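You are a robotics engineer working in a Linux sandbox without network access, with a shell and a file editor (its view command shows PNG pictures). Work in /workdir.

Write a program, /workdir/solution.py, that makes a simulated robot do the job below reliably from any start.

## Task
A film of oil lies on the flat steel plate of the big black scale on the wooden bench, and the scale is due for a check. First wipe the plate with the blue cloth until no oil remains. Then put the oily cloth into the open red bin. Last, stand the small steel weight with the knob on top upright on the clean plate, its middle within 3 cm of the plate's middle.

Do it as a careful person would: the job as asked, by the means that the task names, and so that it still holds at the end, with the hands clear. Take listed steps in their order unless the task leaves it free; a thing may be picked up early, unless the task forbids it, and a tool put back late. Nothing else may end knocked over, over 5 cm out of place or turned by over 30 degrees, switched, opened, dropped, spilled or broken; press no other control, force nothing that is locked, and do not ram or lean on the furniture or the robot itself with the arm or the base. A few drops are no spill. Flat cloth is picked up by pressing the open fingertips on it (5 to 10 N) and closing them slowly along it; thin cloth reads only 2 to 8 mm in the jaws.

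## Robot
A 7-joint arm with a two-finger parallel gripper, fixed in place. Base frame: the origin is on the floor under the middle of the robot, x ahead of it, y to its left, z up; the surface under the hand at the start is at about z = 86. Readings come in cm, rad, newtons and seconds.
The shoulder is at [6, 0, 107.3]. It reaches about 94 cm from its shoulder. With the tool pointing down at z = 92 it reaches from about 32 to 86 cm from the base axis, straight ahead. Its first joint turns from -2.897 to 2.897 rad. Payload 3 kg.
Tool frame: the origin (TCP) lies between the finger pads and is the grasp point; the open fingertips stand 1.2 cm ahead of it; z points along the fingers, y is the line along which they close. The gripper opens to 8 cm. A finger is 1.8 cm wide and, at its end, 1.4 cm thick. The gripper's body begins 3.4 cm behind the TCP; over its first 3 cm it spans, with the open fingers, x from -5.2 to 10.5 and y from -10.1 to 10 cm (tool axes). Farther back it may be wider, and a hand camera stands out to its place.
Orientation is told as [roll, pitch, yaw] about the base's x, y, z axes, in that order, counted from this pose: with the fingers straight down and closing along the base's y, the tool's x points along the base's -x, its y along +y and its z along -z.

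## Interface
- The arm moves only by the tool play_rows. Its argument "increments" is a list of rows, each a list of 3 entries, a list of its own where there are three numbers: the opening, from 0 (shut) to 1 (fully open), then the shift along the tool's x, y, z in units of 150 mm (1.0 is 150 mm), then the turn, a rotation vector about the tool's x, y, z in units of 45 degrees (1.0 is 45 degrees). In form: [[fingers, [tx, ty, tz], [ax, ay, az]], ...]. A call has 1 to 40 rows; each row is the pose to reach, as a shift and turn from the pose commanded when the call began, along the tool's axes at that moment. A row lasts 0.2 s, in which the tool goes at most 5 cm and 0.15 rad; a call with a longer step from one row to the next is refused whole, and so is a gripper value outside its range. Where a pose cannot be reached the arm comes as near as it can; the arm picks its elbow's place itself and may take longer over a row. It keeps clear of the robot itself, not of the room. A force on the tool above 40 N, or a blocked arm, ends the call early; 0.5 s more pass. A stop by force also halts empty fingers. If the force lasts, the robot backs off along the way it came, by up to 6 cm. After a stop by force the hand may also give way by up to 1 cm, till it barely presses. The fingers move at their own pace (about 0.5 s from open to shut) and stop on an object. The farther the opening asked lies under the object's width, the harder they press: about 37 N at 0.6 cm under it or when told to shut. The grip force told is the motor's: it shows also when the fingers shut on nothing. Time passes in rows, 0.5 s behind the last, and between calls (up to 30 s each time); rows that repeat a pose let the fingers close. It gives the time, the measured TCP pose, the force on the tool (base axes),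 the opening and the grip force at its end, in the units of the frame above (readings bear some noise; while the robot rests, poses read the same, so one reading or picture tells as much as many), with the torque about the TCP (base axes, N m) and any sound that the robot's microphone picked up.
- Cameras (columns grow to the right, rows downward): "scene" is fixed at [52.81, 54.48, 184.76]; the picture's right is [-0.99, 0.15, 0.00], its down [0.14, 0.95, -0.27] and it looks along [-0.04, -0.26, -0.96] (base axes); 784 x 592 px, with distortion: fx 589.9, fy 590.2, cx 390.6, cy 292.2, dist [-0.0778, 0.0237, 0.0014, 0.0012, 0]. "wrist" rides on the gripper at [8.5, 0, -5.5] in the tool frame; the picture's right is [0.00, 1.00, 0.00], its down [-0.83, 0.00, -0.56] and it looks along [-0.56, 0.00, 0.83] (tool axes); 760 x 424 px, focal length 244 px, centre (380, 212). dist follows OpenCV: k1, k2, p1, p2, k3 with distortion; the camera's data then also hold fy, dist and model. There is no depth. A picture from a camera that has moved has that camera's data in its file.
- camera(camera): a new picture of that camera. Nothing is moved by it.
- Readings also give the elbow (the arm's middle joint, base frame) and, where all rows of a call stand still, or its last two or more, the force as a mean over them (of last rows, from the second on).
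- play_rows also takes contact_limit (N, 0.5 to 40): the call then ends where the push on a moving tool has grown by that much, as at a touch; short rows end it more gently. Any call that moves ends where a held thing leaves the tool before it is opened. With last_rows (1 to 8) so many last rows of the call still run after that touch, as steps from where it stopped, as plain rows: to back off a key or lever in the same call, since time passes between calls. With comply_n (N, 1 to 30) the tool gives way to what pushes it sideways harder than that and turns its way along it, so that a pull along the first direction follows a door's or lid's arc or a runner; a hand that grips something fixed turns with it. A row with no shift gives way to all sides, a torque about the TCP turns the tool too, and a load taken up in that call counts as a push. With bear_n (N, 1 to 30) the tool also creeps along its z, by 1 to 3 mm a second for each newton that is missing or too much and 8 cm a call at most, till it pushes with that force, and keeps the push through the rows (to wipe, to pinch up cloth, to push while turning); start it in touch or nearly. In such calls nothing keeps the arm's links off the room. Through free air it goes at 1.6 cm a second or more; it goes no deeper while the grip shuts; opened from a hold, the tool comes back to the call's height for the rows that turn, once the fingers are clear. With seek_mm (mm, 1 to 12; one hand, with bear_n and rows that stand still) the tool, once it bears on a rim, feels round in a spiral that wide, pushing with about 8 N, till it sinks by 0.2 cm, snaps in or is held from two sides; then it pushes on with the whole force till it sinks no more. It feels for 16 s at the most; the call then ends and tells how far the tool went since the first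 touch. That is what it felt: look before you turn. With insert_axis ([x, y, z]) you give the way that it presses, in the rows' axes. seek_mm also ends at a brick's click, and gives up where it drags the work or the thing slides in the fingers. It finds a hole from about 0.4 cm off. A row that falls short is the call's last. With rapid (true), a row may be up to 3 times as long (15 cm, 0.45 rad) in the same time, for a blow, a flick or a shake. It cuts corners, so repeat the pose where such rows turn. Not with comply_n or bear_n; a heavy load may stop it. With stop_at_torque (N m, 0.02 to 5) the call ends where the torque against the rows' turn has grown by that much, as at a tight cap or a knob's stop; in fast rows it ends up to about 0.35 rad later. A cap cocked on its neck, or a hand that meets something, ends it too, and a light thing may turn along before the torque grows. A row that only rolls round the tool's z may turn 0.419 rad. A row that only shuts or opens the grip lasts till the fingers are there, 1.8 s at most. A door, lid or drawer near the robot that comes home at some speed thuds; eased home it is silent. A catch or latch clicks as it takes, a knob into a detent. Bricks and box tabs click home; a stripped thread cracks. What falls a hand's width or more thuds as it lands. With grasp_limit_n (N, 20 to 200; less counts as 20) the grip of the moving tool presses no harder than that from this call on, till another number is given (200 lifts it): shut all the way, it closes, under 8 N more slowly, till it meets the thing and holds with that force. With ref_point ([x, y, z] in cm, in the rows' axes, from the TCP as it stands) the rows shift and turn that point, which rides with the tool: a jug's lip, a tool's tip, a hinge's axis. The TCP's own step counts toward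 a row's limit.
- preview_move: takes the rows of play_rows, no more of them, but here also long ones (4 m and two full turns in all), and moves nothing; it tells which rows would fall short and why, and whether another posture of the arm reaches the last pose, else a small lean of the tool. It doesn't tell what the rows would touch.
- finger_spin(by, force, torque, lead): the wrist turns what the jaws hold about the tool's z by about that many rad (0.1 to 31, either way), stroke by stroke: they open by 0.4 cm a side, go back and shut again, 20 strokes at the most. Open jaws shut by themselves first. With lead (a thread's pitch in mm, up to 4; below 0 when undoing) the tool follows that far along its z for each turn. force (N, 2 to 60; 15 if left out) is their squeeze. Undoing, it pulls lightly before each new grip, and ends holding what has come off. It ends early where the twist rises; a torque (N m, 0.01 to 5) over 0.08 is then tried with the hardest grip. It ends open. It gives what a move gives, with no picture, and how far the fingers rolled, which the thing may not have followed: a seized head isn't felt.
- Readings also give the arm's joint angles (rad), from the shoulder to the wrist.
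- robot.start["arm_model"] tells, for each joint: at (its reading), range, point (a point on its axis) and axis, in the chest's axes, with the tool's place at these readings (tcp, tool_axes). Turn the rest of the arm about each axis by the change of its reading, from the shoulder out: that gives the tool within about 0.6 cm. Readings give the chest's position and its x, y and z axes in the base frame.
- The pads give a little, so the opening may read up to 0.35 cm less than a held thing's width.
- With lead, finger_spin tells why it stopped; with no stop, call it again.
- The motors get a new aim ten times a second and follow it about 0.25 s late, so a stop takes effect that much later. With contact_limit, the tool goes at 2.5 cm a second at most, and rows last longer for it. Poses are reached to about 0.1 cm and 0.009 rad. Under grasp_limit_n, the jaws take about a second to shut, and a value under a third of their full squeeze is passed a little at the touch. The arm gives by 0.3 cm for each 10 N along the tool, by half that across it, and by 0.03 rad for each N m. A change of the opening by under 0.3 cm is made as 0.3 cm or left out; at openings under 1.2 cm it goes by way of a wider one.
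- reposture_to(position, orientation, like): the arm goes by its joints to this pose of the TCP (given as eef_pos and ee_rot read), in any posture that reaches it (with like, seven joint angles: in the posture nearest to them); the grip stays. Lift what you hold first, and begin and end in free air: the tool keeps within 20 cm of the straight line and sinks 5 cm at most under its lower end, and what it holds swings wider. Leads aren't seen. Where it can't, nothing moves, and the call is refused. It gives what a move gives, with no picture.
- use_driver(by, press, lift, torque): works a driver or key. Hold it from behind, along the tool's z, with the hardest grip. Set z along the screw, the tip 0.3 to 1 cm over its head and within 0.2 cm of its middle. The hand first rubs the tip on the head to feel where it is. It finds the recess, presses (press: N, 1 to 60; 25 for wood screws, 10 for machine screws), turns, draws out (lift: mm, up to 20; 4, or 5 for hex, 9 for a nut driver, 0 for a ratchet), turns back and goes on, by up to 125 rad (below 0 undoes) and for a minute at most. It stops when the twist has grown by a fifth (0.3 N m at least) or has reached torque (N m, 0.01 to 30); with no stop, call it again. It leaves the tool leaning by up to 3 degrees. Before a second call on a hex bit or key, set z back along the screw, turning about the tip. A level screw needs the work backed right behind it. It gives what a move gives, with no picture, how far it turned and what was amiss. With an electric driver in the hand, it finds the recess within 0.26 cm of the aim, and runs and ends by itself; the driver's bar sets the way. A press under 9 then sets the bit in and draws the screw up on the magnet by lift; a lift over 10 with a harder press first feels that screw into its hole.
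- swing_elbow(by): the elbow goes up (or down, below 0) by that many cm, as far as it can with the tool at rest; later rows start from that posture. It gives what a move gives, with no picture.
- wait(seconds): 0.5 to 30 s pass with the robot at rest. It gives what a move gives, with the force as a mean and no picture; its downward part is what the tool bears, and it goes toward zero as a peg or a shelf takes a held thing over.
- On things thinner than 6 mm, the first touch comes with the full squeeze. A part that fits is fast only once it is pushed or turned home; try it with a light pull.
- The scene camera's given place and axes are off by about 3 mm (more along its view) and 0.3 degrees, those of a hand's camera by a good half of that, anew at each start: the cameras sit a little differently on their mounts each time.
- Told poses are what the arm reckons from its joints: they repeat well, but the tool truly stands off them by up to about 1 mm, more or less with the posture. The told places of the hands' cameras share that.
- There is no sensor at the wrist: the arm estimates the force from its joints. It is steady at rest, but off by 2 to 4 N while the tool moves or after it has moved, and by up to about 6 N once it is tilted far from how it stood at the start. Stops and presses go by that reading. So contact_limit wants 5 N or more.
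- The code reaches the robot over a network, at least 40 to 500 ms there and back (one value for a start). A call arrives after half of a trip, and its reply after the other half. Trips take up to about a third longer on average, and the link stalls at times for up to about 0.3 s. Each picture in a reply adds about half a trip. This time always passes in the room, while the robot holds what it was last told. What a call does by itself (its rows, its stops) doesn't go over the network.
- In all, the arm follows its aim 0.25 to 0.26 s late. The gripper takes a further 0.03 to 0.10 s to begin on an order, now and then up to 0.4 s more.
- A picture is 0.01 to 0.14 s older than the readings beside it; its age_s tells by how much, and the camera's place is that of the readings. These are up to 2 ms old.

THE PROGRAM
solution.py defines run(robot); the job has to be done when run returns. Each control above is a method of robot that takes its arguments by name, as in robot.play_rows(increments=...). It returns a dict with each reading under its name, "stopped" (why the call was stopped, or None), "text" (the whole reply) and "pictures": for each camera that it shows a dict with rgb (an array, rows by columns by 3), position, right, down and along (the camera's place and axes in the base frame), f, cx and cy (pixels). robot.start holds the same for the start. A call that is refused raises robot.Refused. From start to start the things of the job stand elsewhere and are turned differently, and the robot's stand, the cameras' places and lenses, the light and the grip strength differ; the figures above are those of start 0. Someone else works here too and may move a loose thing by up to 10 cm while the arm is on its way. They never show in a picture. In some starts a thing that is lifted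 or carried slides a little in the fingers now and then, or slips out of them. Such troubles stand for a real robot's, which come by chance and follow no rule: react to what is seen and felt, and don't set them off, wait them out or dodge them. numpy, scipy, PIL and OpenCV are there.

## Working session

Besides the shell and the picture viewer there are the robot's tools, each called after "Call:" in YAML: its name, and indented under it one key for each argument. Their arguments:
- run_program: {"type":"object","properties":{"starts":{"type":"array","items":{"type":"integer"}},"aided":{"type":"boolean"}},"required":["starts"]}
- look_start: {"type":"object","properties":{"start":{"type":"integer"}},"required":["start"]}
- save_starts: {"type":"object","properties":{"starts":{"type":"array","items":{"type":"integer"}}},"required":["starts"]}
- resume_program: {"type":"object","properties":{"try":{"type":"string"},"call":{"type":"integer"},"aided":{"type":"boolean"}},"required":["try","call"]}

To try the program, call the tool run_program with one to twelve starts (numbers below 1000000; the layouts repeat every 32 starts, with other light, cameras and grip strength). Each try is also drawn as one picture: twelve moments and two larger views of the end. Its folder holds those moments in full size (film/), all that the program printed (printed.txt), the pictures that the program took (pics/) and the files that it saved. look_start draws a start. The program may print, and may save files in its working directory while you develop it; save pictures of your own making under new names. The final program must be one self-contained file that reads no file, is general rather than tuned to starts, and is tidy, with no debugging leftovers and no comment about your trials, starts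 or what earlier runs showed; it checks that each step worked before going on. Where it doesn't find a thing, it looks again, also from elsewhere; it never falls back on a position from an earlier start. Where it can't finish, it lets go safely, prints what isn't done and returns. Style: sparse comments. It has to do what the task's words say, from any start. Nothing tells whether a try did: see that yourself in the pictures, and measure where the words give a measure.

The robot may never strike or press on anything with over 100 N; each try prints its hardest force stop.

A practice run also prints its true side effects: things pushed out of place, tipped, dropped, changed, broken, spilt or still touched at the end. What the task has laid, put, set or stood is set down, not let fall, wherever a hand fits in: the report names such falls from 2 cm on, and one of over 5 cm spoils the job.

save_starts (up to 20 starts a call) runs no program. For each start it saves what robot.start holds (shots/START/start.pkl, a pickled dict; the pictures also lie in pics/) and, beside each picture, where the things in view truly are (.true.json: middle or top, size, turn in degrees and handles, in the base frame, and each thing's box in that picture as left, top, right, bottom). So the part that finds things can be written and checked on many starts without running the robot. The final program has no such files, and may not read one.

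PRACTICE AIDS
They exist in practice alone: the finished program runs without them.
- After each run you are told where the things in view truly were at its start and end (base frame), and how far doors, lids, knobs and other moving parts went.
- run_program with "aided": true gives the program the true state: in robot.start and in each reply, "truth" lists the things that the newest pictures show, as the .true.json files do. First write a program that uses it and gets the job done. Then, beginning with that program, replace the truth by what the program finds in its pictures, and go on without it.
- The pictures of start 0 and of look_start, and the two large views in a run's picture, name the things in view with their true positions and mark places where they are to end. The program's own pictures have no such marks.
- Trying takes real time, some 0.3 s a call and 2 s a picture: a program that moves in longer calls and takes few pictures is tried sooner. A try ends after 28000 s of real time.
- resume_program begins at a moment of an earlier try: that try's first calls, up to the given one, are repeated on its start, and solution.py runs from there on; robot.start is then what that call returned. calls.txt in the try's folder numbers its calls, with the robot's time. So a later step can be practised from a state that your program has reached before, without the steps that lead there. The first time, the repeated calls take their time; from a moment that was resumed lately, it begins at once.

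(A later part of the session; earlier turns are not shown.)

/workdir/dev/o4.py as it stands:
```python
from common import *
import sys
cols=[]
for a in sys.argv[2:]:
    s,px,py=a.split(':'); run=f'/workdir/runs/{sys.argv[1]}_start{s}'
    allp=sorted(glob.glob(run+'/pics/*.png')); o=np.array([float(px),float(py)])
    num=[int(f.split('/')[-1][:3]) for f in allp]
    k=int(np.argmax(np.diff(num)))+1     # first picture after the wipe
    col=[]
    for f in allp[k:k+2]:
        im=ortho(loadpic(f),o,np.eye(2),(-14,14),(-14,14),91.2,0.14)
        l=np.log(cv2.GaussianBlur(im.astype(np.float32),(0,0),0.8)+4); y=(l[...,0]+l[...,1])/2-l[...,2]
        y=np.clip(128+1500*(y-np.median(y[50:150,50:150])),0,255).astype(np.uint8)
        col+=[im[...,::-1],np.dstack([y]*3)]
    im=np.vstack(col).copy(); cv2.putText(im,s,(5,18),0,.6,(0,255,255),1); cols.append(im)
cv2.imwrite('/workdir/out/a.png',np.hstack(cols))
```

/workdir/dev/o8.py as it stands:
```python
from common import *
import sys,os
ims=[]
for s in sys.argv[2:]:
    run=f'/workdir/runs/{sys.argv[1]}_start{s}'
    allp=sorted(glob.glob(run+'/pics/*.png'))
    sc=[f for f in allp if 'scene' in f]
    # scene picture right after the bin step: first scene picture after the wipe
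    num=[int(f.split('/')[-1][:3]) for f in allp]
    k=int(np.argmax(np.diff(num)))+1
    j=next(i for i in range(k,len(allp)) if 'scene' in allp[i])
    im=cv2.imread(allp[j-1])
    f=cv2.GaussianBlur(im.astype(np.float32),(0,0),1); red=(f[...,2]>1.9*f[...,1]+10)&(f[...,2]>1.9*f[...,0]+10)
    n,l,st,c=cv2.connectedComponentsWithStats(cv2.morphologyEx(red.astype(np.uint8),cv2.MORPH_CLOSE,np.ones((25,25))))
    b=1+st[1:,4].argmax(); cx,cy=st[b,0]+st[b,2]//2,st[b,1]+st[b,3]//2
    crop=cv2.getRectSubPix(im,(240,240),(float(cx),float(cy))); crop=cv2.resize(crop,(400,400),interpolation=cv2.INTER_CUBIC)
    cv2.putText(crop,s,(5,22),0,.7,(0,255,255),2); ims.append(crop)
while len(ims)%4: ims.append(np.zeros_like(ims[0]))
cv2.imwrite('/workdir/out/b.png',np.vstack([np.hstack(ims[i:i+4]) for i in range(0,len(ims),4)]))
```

```bash
cd /workdir/dev; md5sum /workdir/solution.py; python o4.py 042 435:46.6:21 436:46.6:21 437:46.6:26 438:46.6:21 439:51.6:26 440:51.6:21 441:16:-41.6 442:40.7:-18.1 443:46.6:21 444:46.6:16 445:46.6:26 446:46.6:21; python o8.py 042 435 436 437 438 439 440 441 442 443 444 445 446; ls -la /workdir/out/a.png /workdir/out/b.png
```

```text
97cccffc69c69eb873bce127f7ed03bc  /workdir/solution.py
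-rw-r--r-- 1 agent agent 2474213 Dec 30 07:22 /workdir/out/a.png
-rw-r--r-- 1 agent agent 2190182 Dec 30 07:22 /workdir/out/b.png
```

View /workdir/out/a.png

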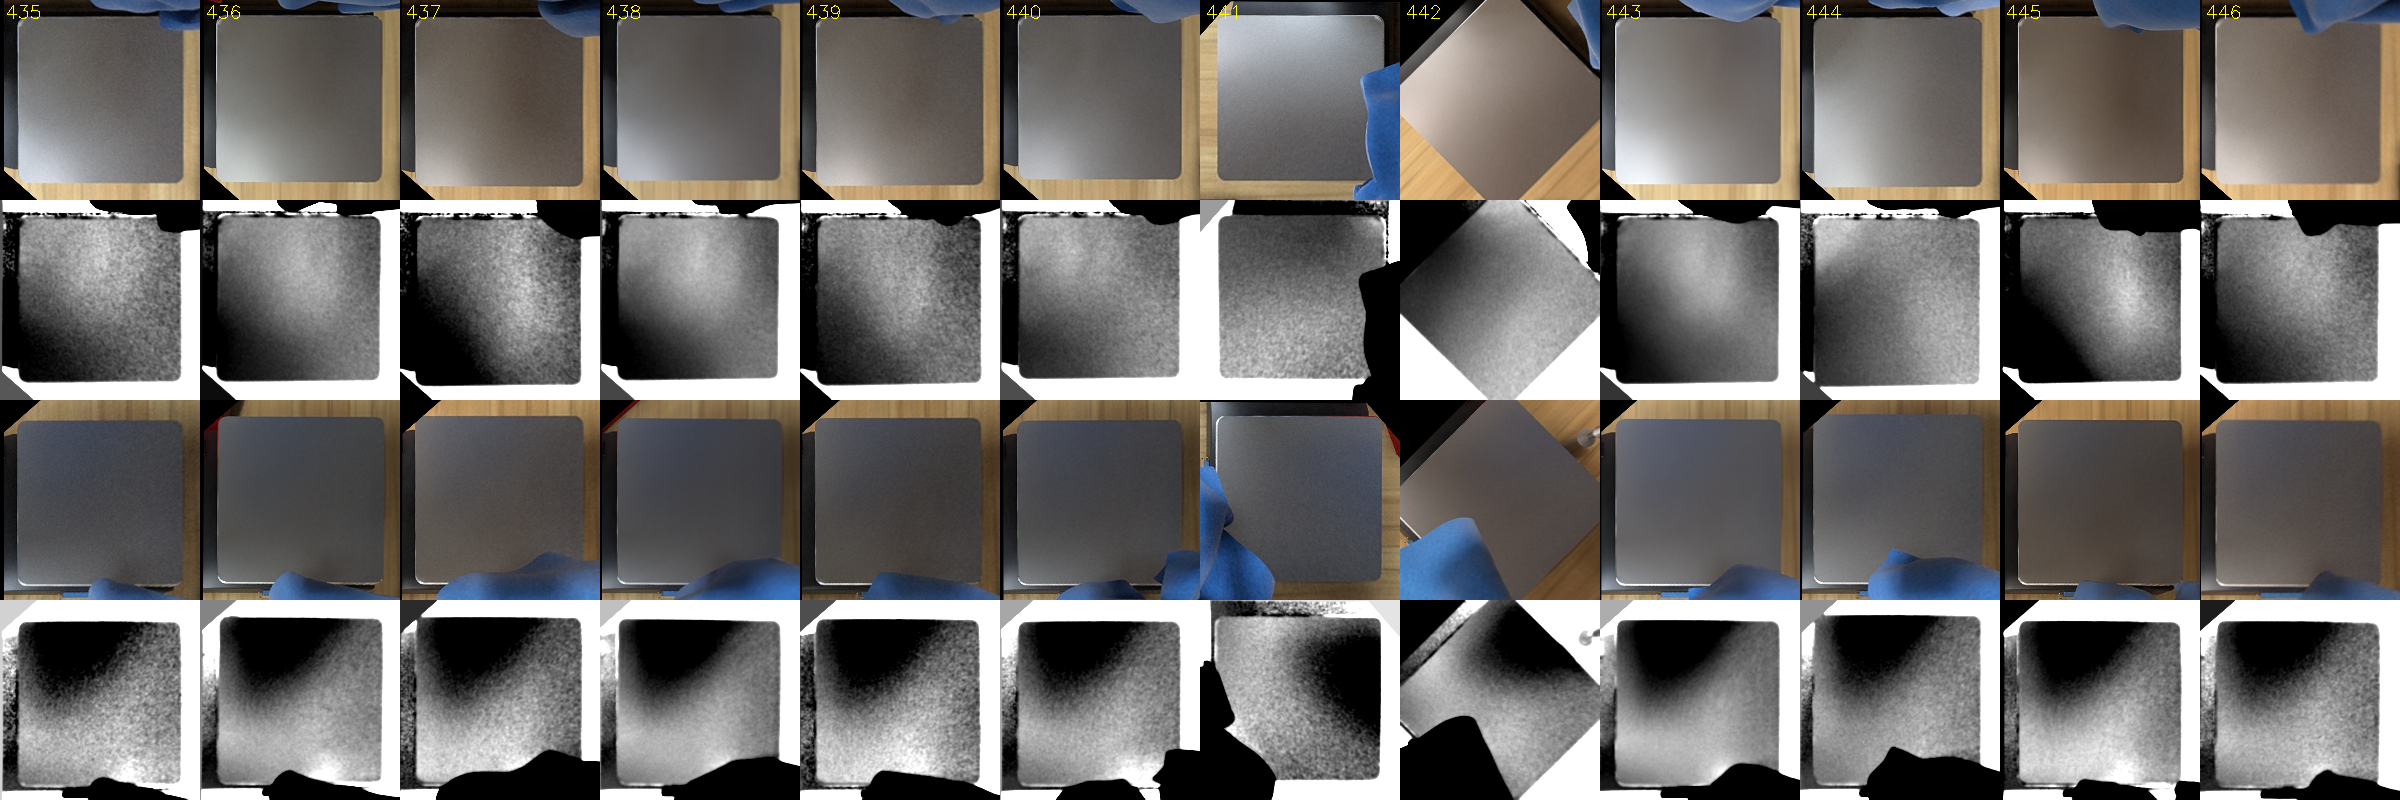

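View /workdir/out/b.png

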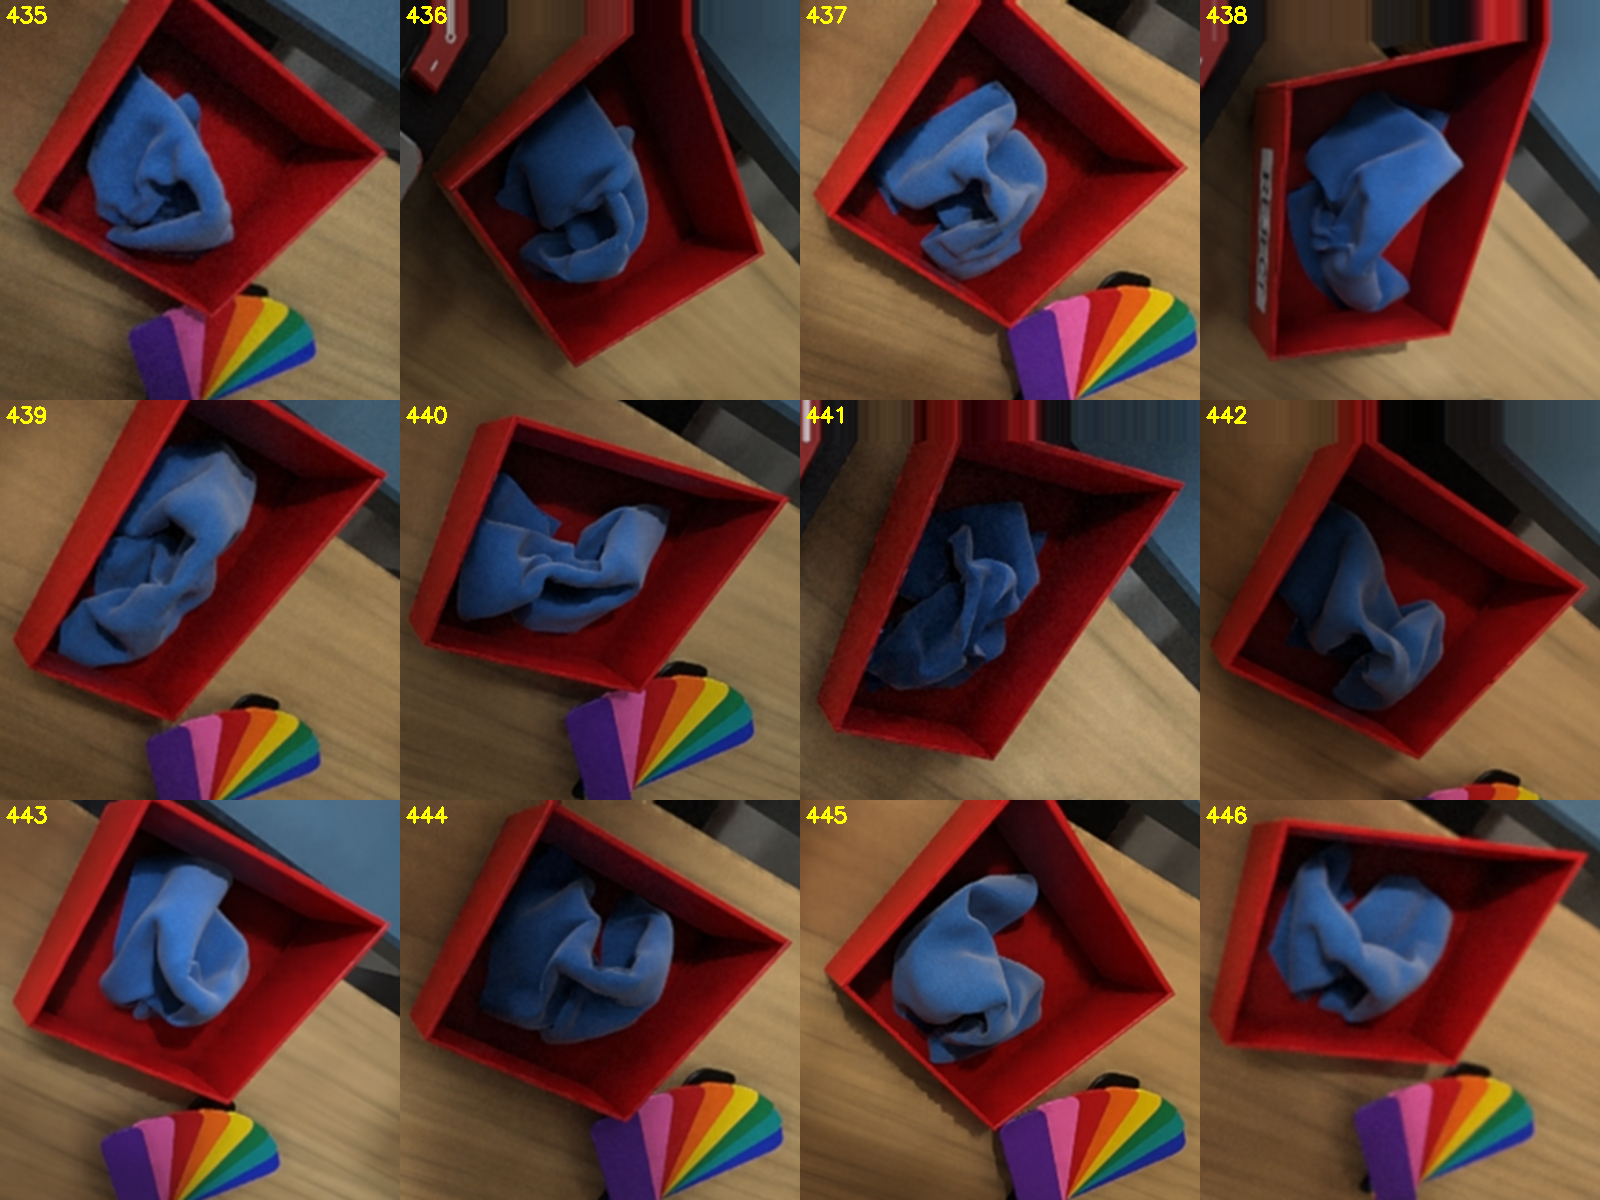

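```bash
cd /workdir; ls -d */ ; d=$(find . -type d -path '*042*' -maxdepth 3 | sort); echo "$d" | head -30; for f in $(find . -path '*042*' -name printed.txt | sort); do echo "== $f"; cat $f | head -20; done; grep -nE "open\(|np\.load|imread|imwrite|pickle|truth" solution.py; wc -l solution.py
```

```text
dev/
out/
pics/
runs/
shots/
src/
start0/
./runs/042_start435
./runs/042_start435/film
./runs/042_start435/pics
./runs/042_start436
./runs/042_start436/film
./runs/042_start436/pics
./runs/042_start437
./runs/042_start437/film
./runs/042_start437/pics
./runs/042_start438
./runs/042_start438/film
./runs/042_start438/pics
./runs/042_start439
./runs/042_start439/film
./runs/042_start439/pics
./runs/042_start440
./runs/042_start440/film
./runs/042_start440/pics
./runs/042_start441
./runs/042_start441/film
./runs/042_start441/pics
./runs/042_start442
./runs/042_start442/film
./runs/042_start442/pics
./runs/042_start443
./runs/042_start443/film
./runs/042_start443/pics
./runs/042_start444
./runs/042_start444/film
./runs/042_start444/pics
== ./runs/042_start435/printed.txt
The plate is wiped, the cloth is in the bin and the weight stands on the plate.
== ./runs/042_start436/printed.txt
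The plate is wiped, the cloth is in the bin and the weight stands on the plate.
== ./runs/042_start437/printed.txt
The plate is wiped, the cloth is in the bin and the weight stands on the plate.
== ./runs/042_start438/printed.txt
Trying again: the weight is not where it was seen
The plate is wiped, the cloth is in the bin and the weight stands on the plate.
== ./runs/042_start439/printed.txt
Trying again: the weight slipped out
The plate is wiped, the cloth is in the bin and the weight stands on the plate.
== ./runs/042_start440/printed.txt
Trying again: the weight slipped out
The plate is wiped, the cloth is in the bin and the weight stands on the plate.
== ./runs/042_start441/printed.txt
The plate is wiped, the cloth is in the bin and the weight stands on the plate.
== ./runs/042_start442/printed.txt
The plate is wiped, the cloth is in the bin and the weight stands on the plate.
== ./runs/042_start443/printed.txt
Trying again: the weight is not where it was seen
The plate is wiped, the cloth is in the bin and the weight stands on the plate.
== ./runs/042_start444/printed.txt
The plate is wiped, the cloth is in the bin and the weight stands on the plate.
== ./runs/042_start445/printed.txt
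The plate is wiped, the cloth is in the bin and the weight stands on the plate.
== ./runs/042_start446/printed.txt
The plate is wiped, the cloth is in the bin and the weight stands on the plate.
1410 solution.py
```

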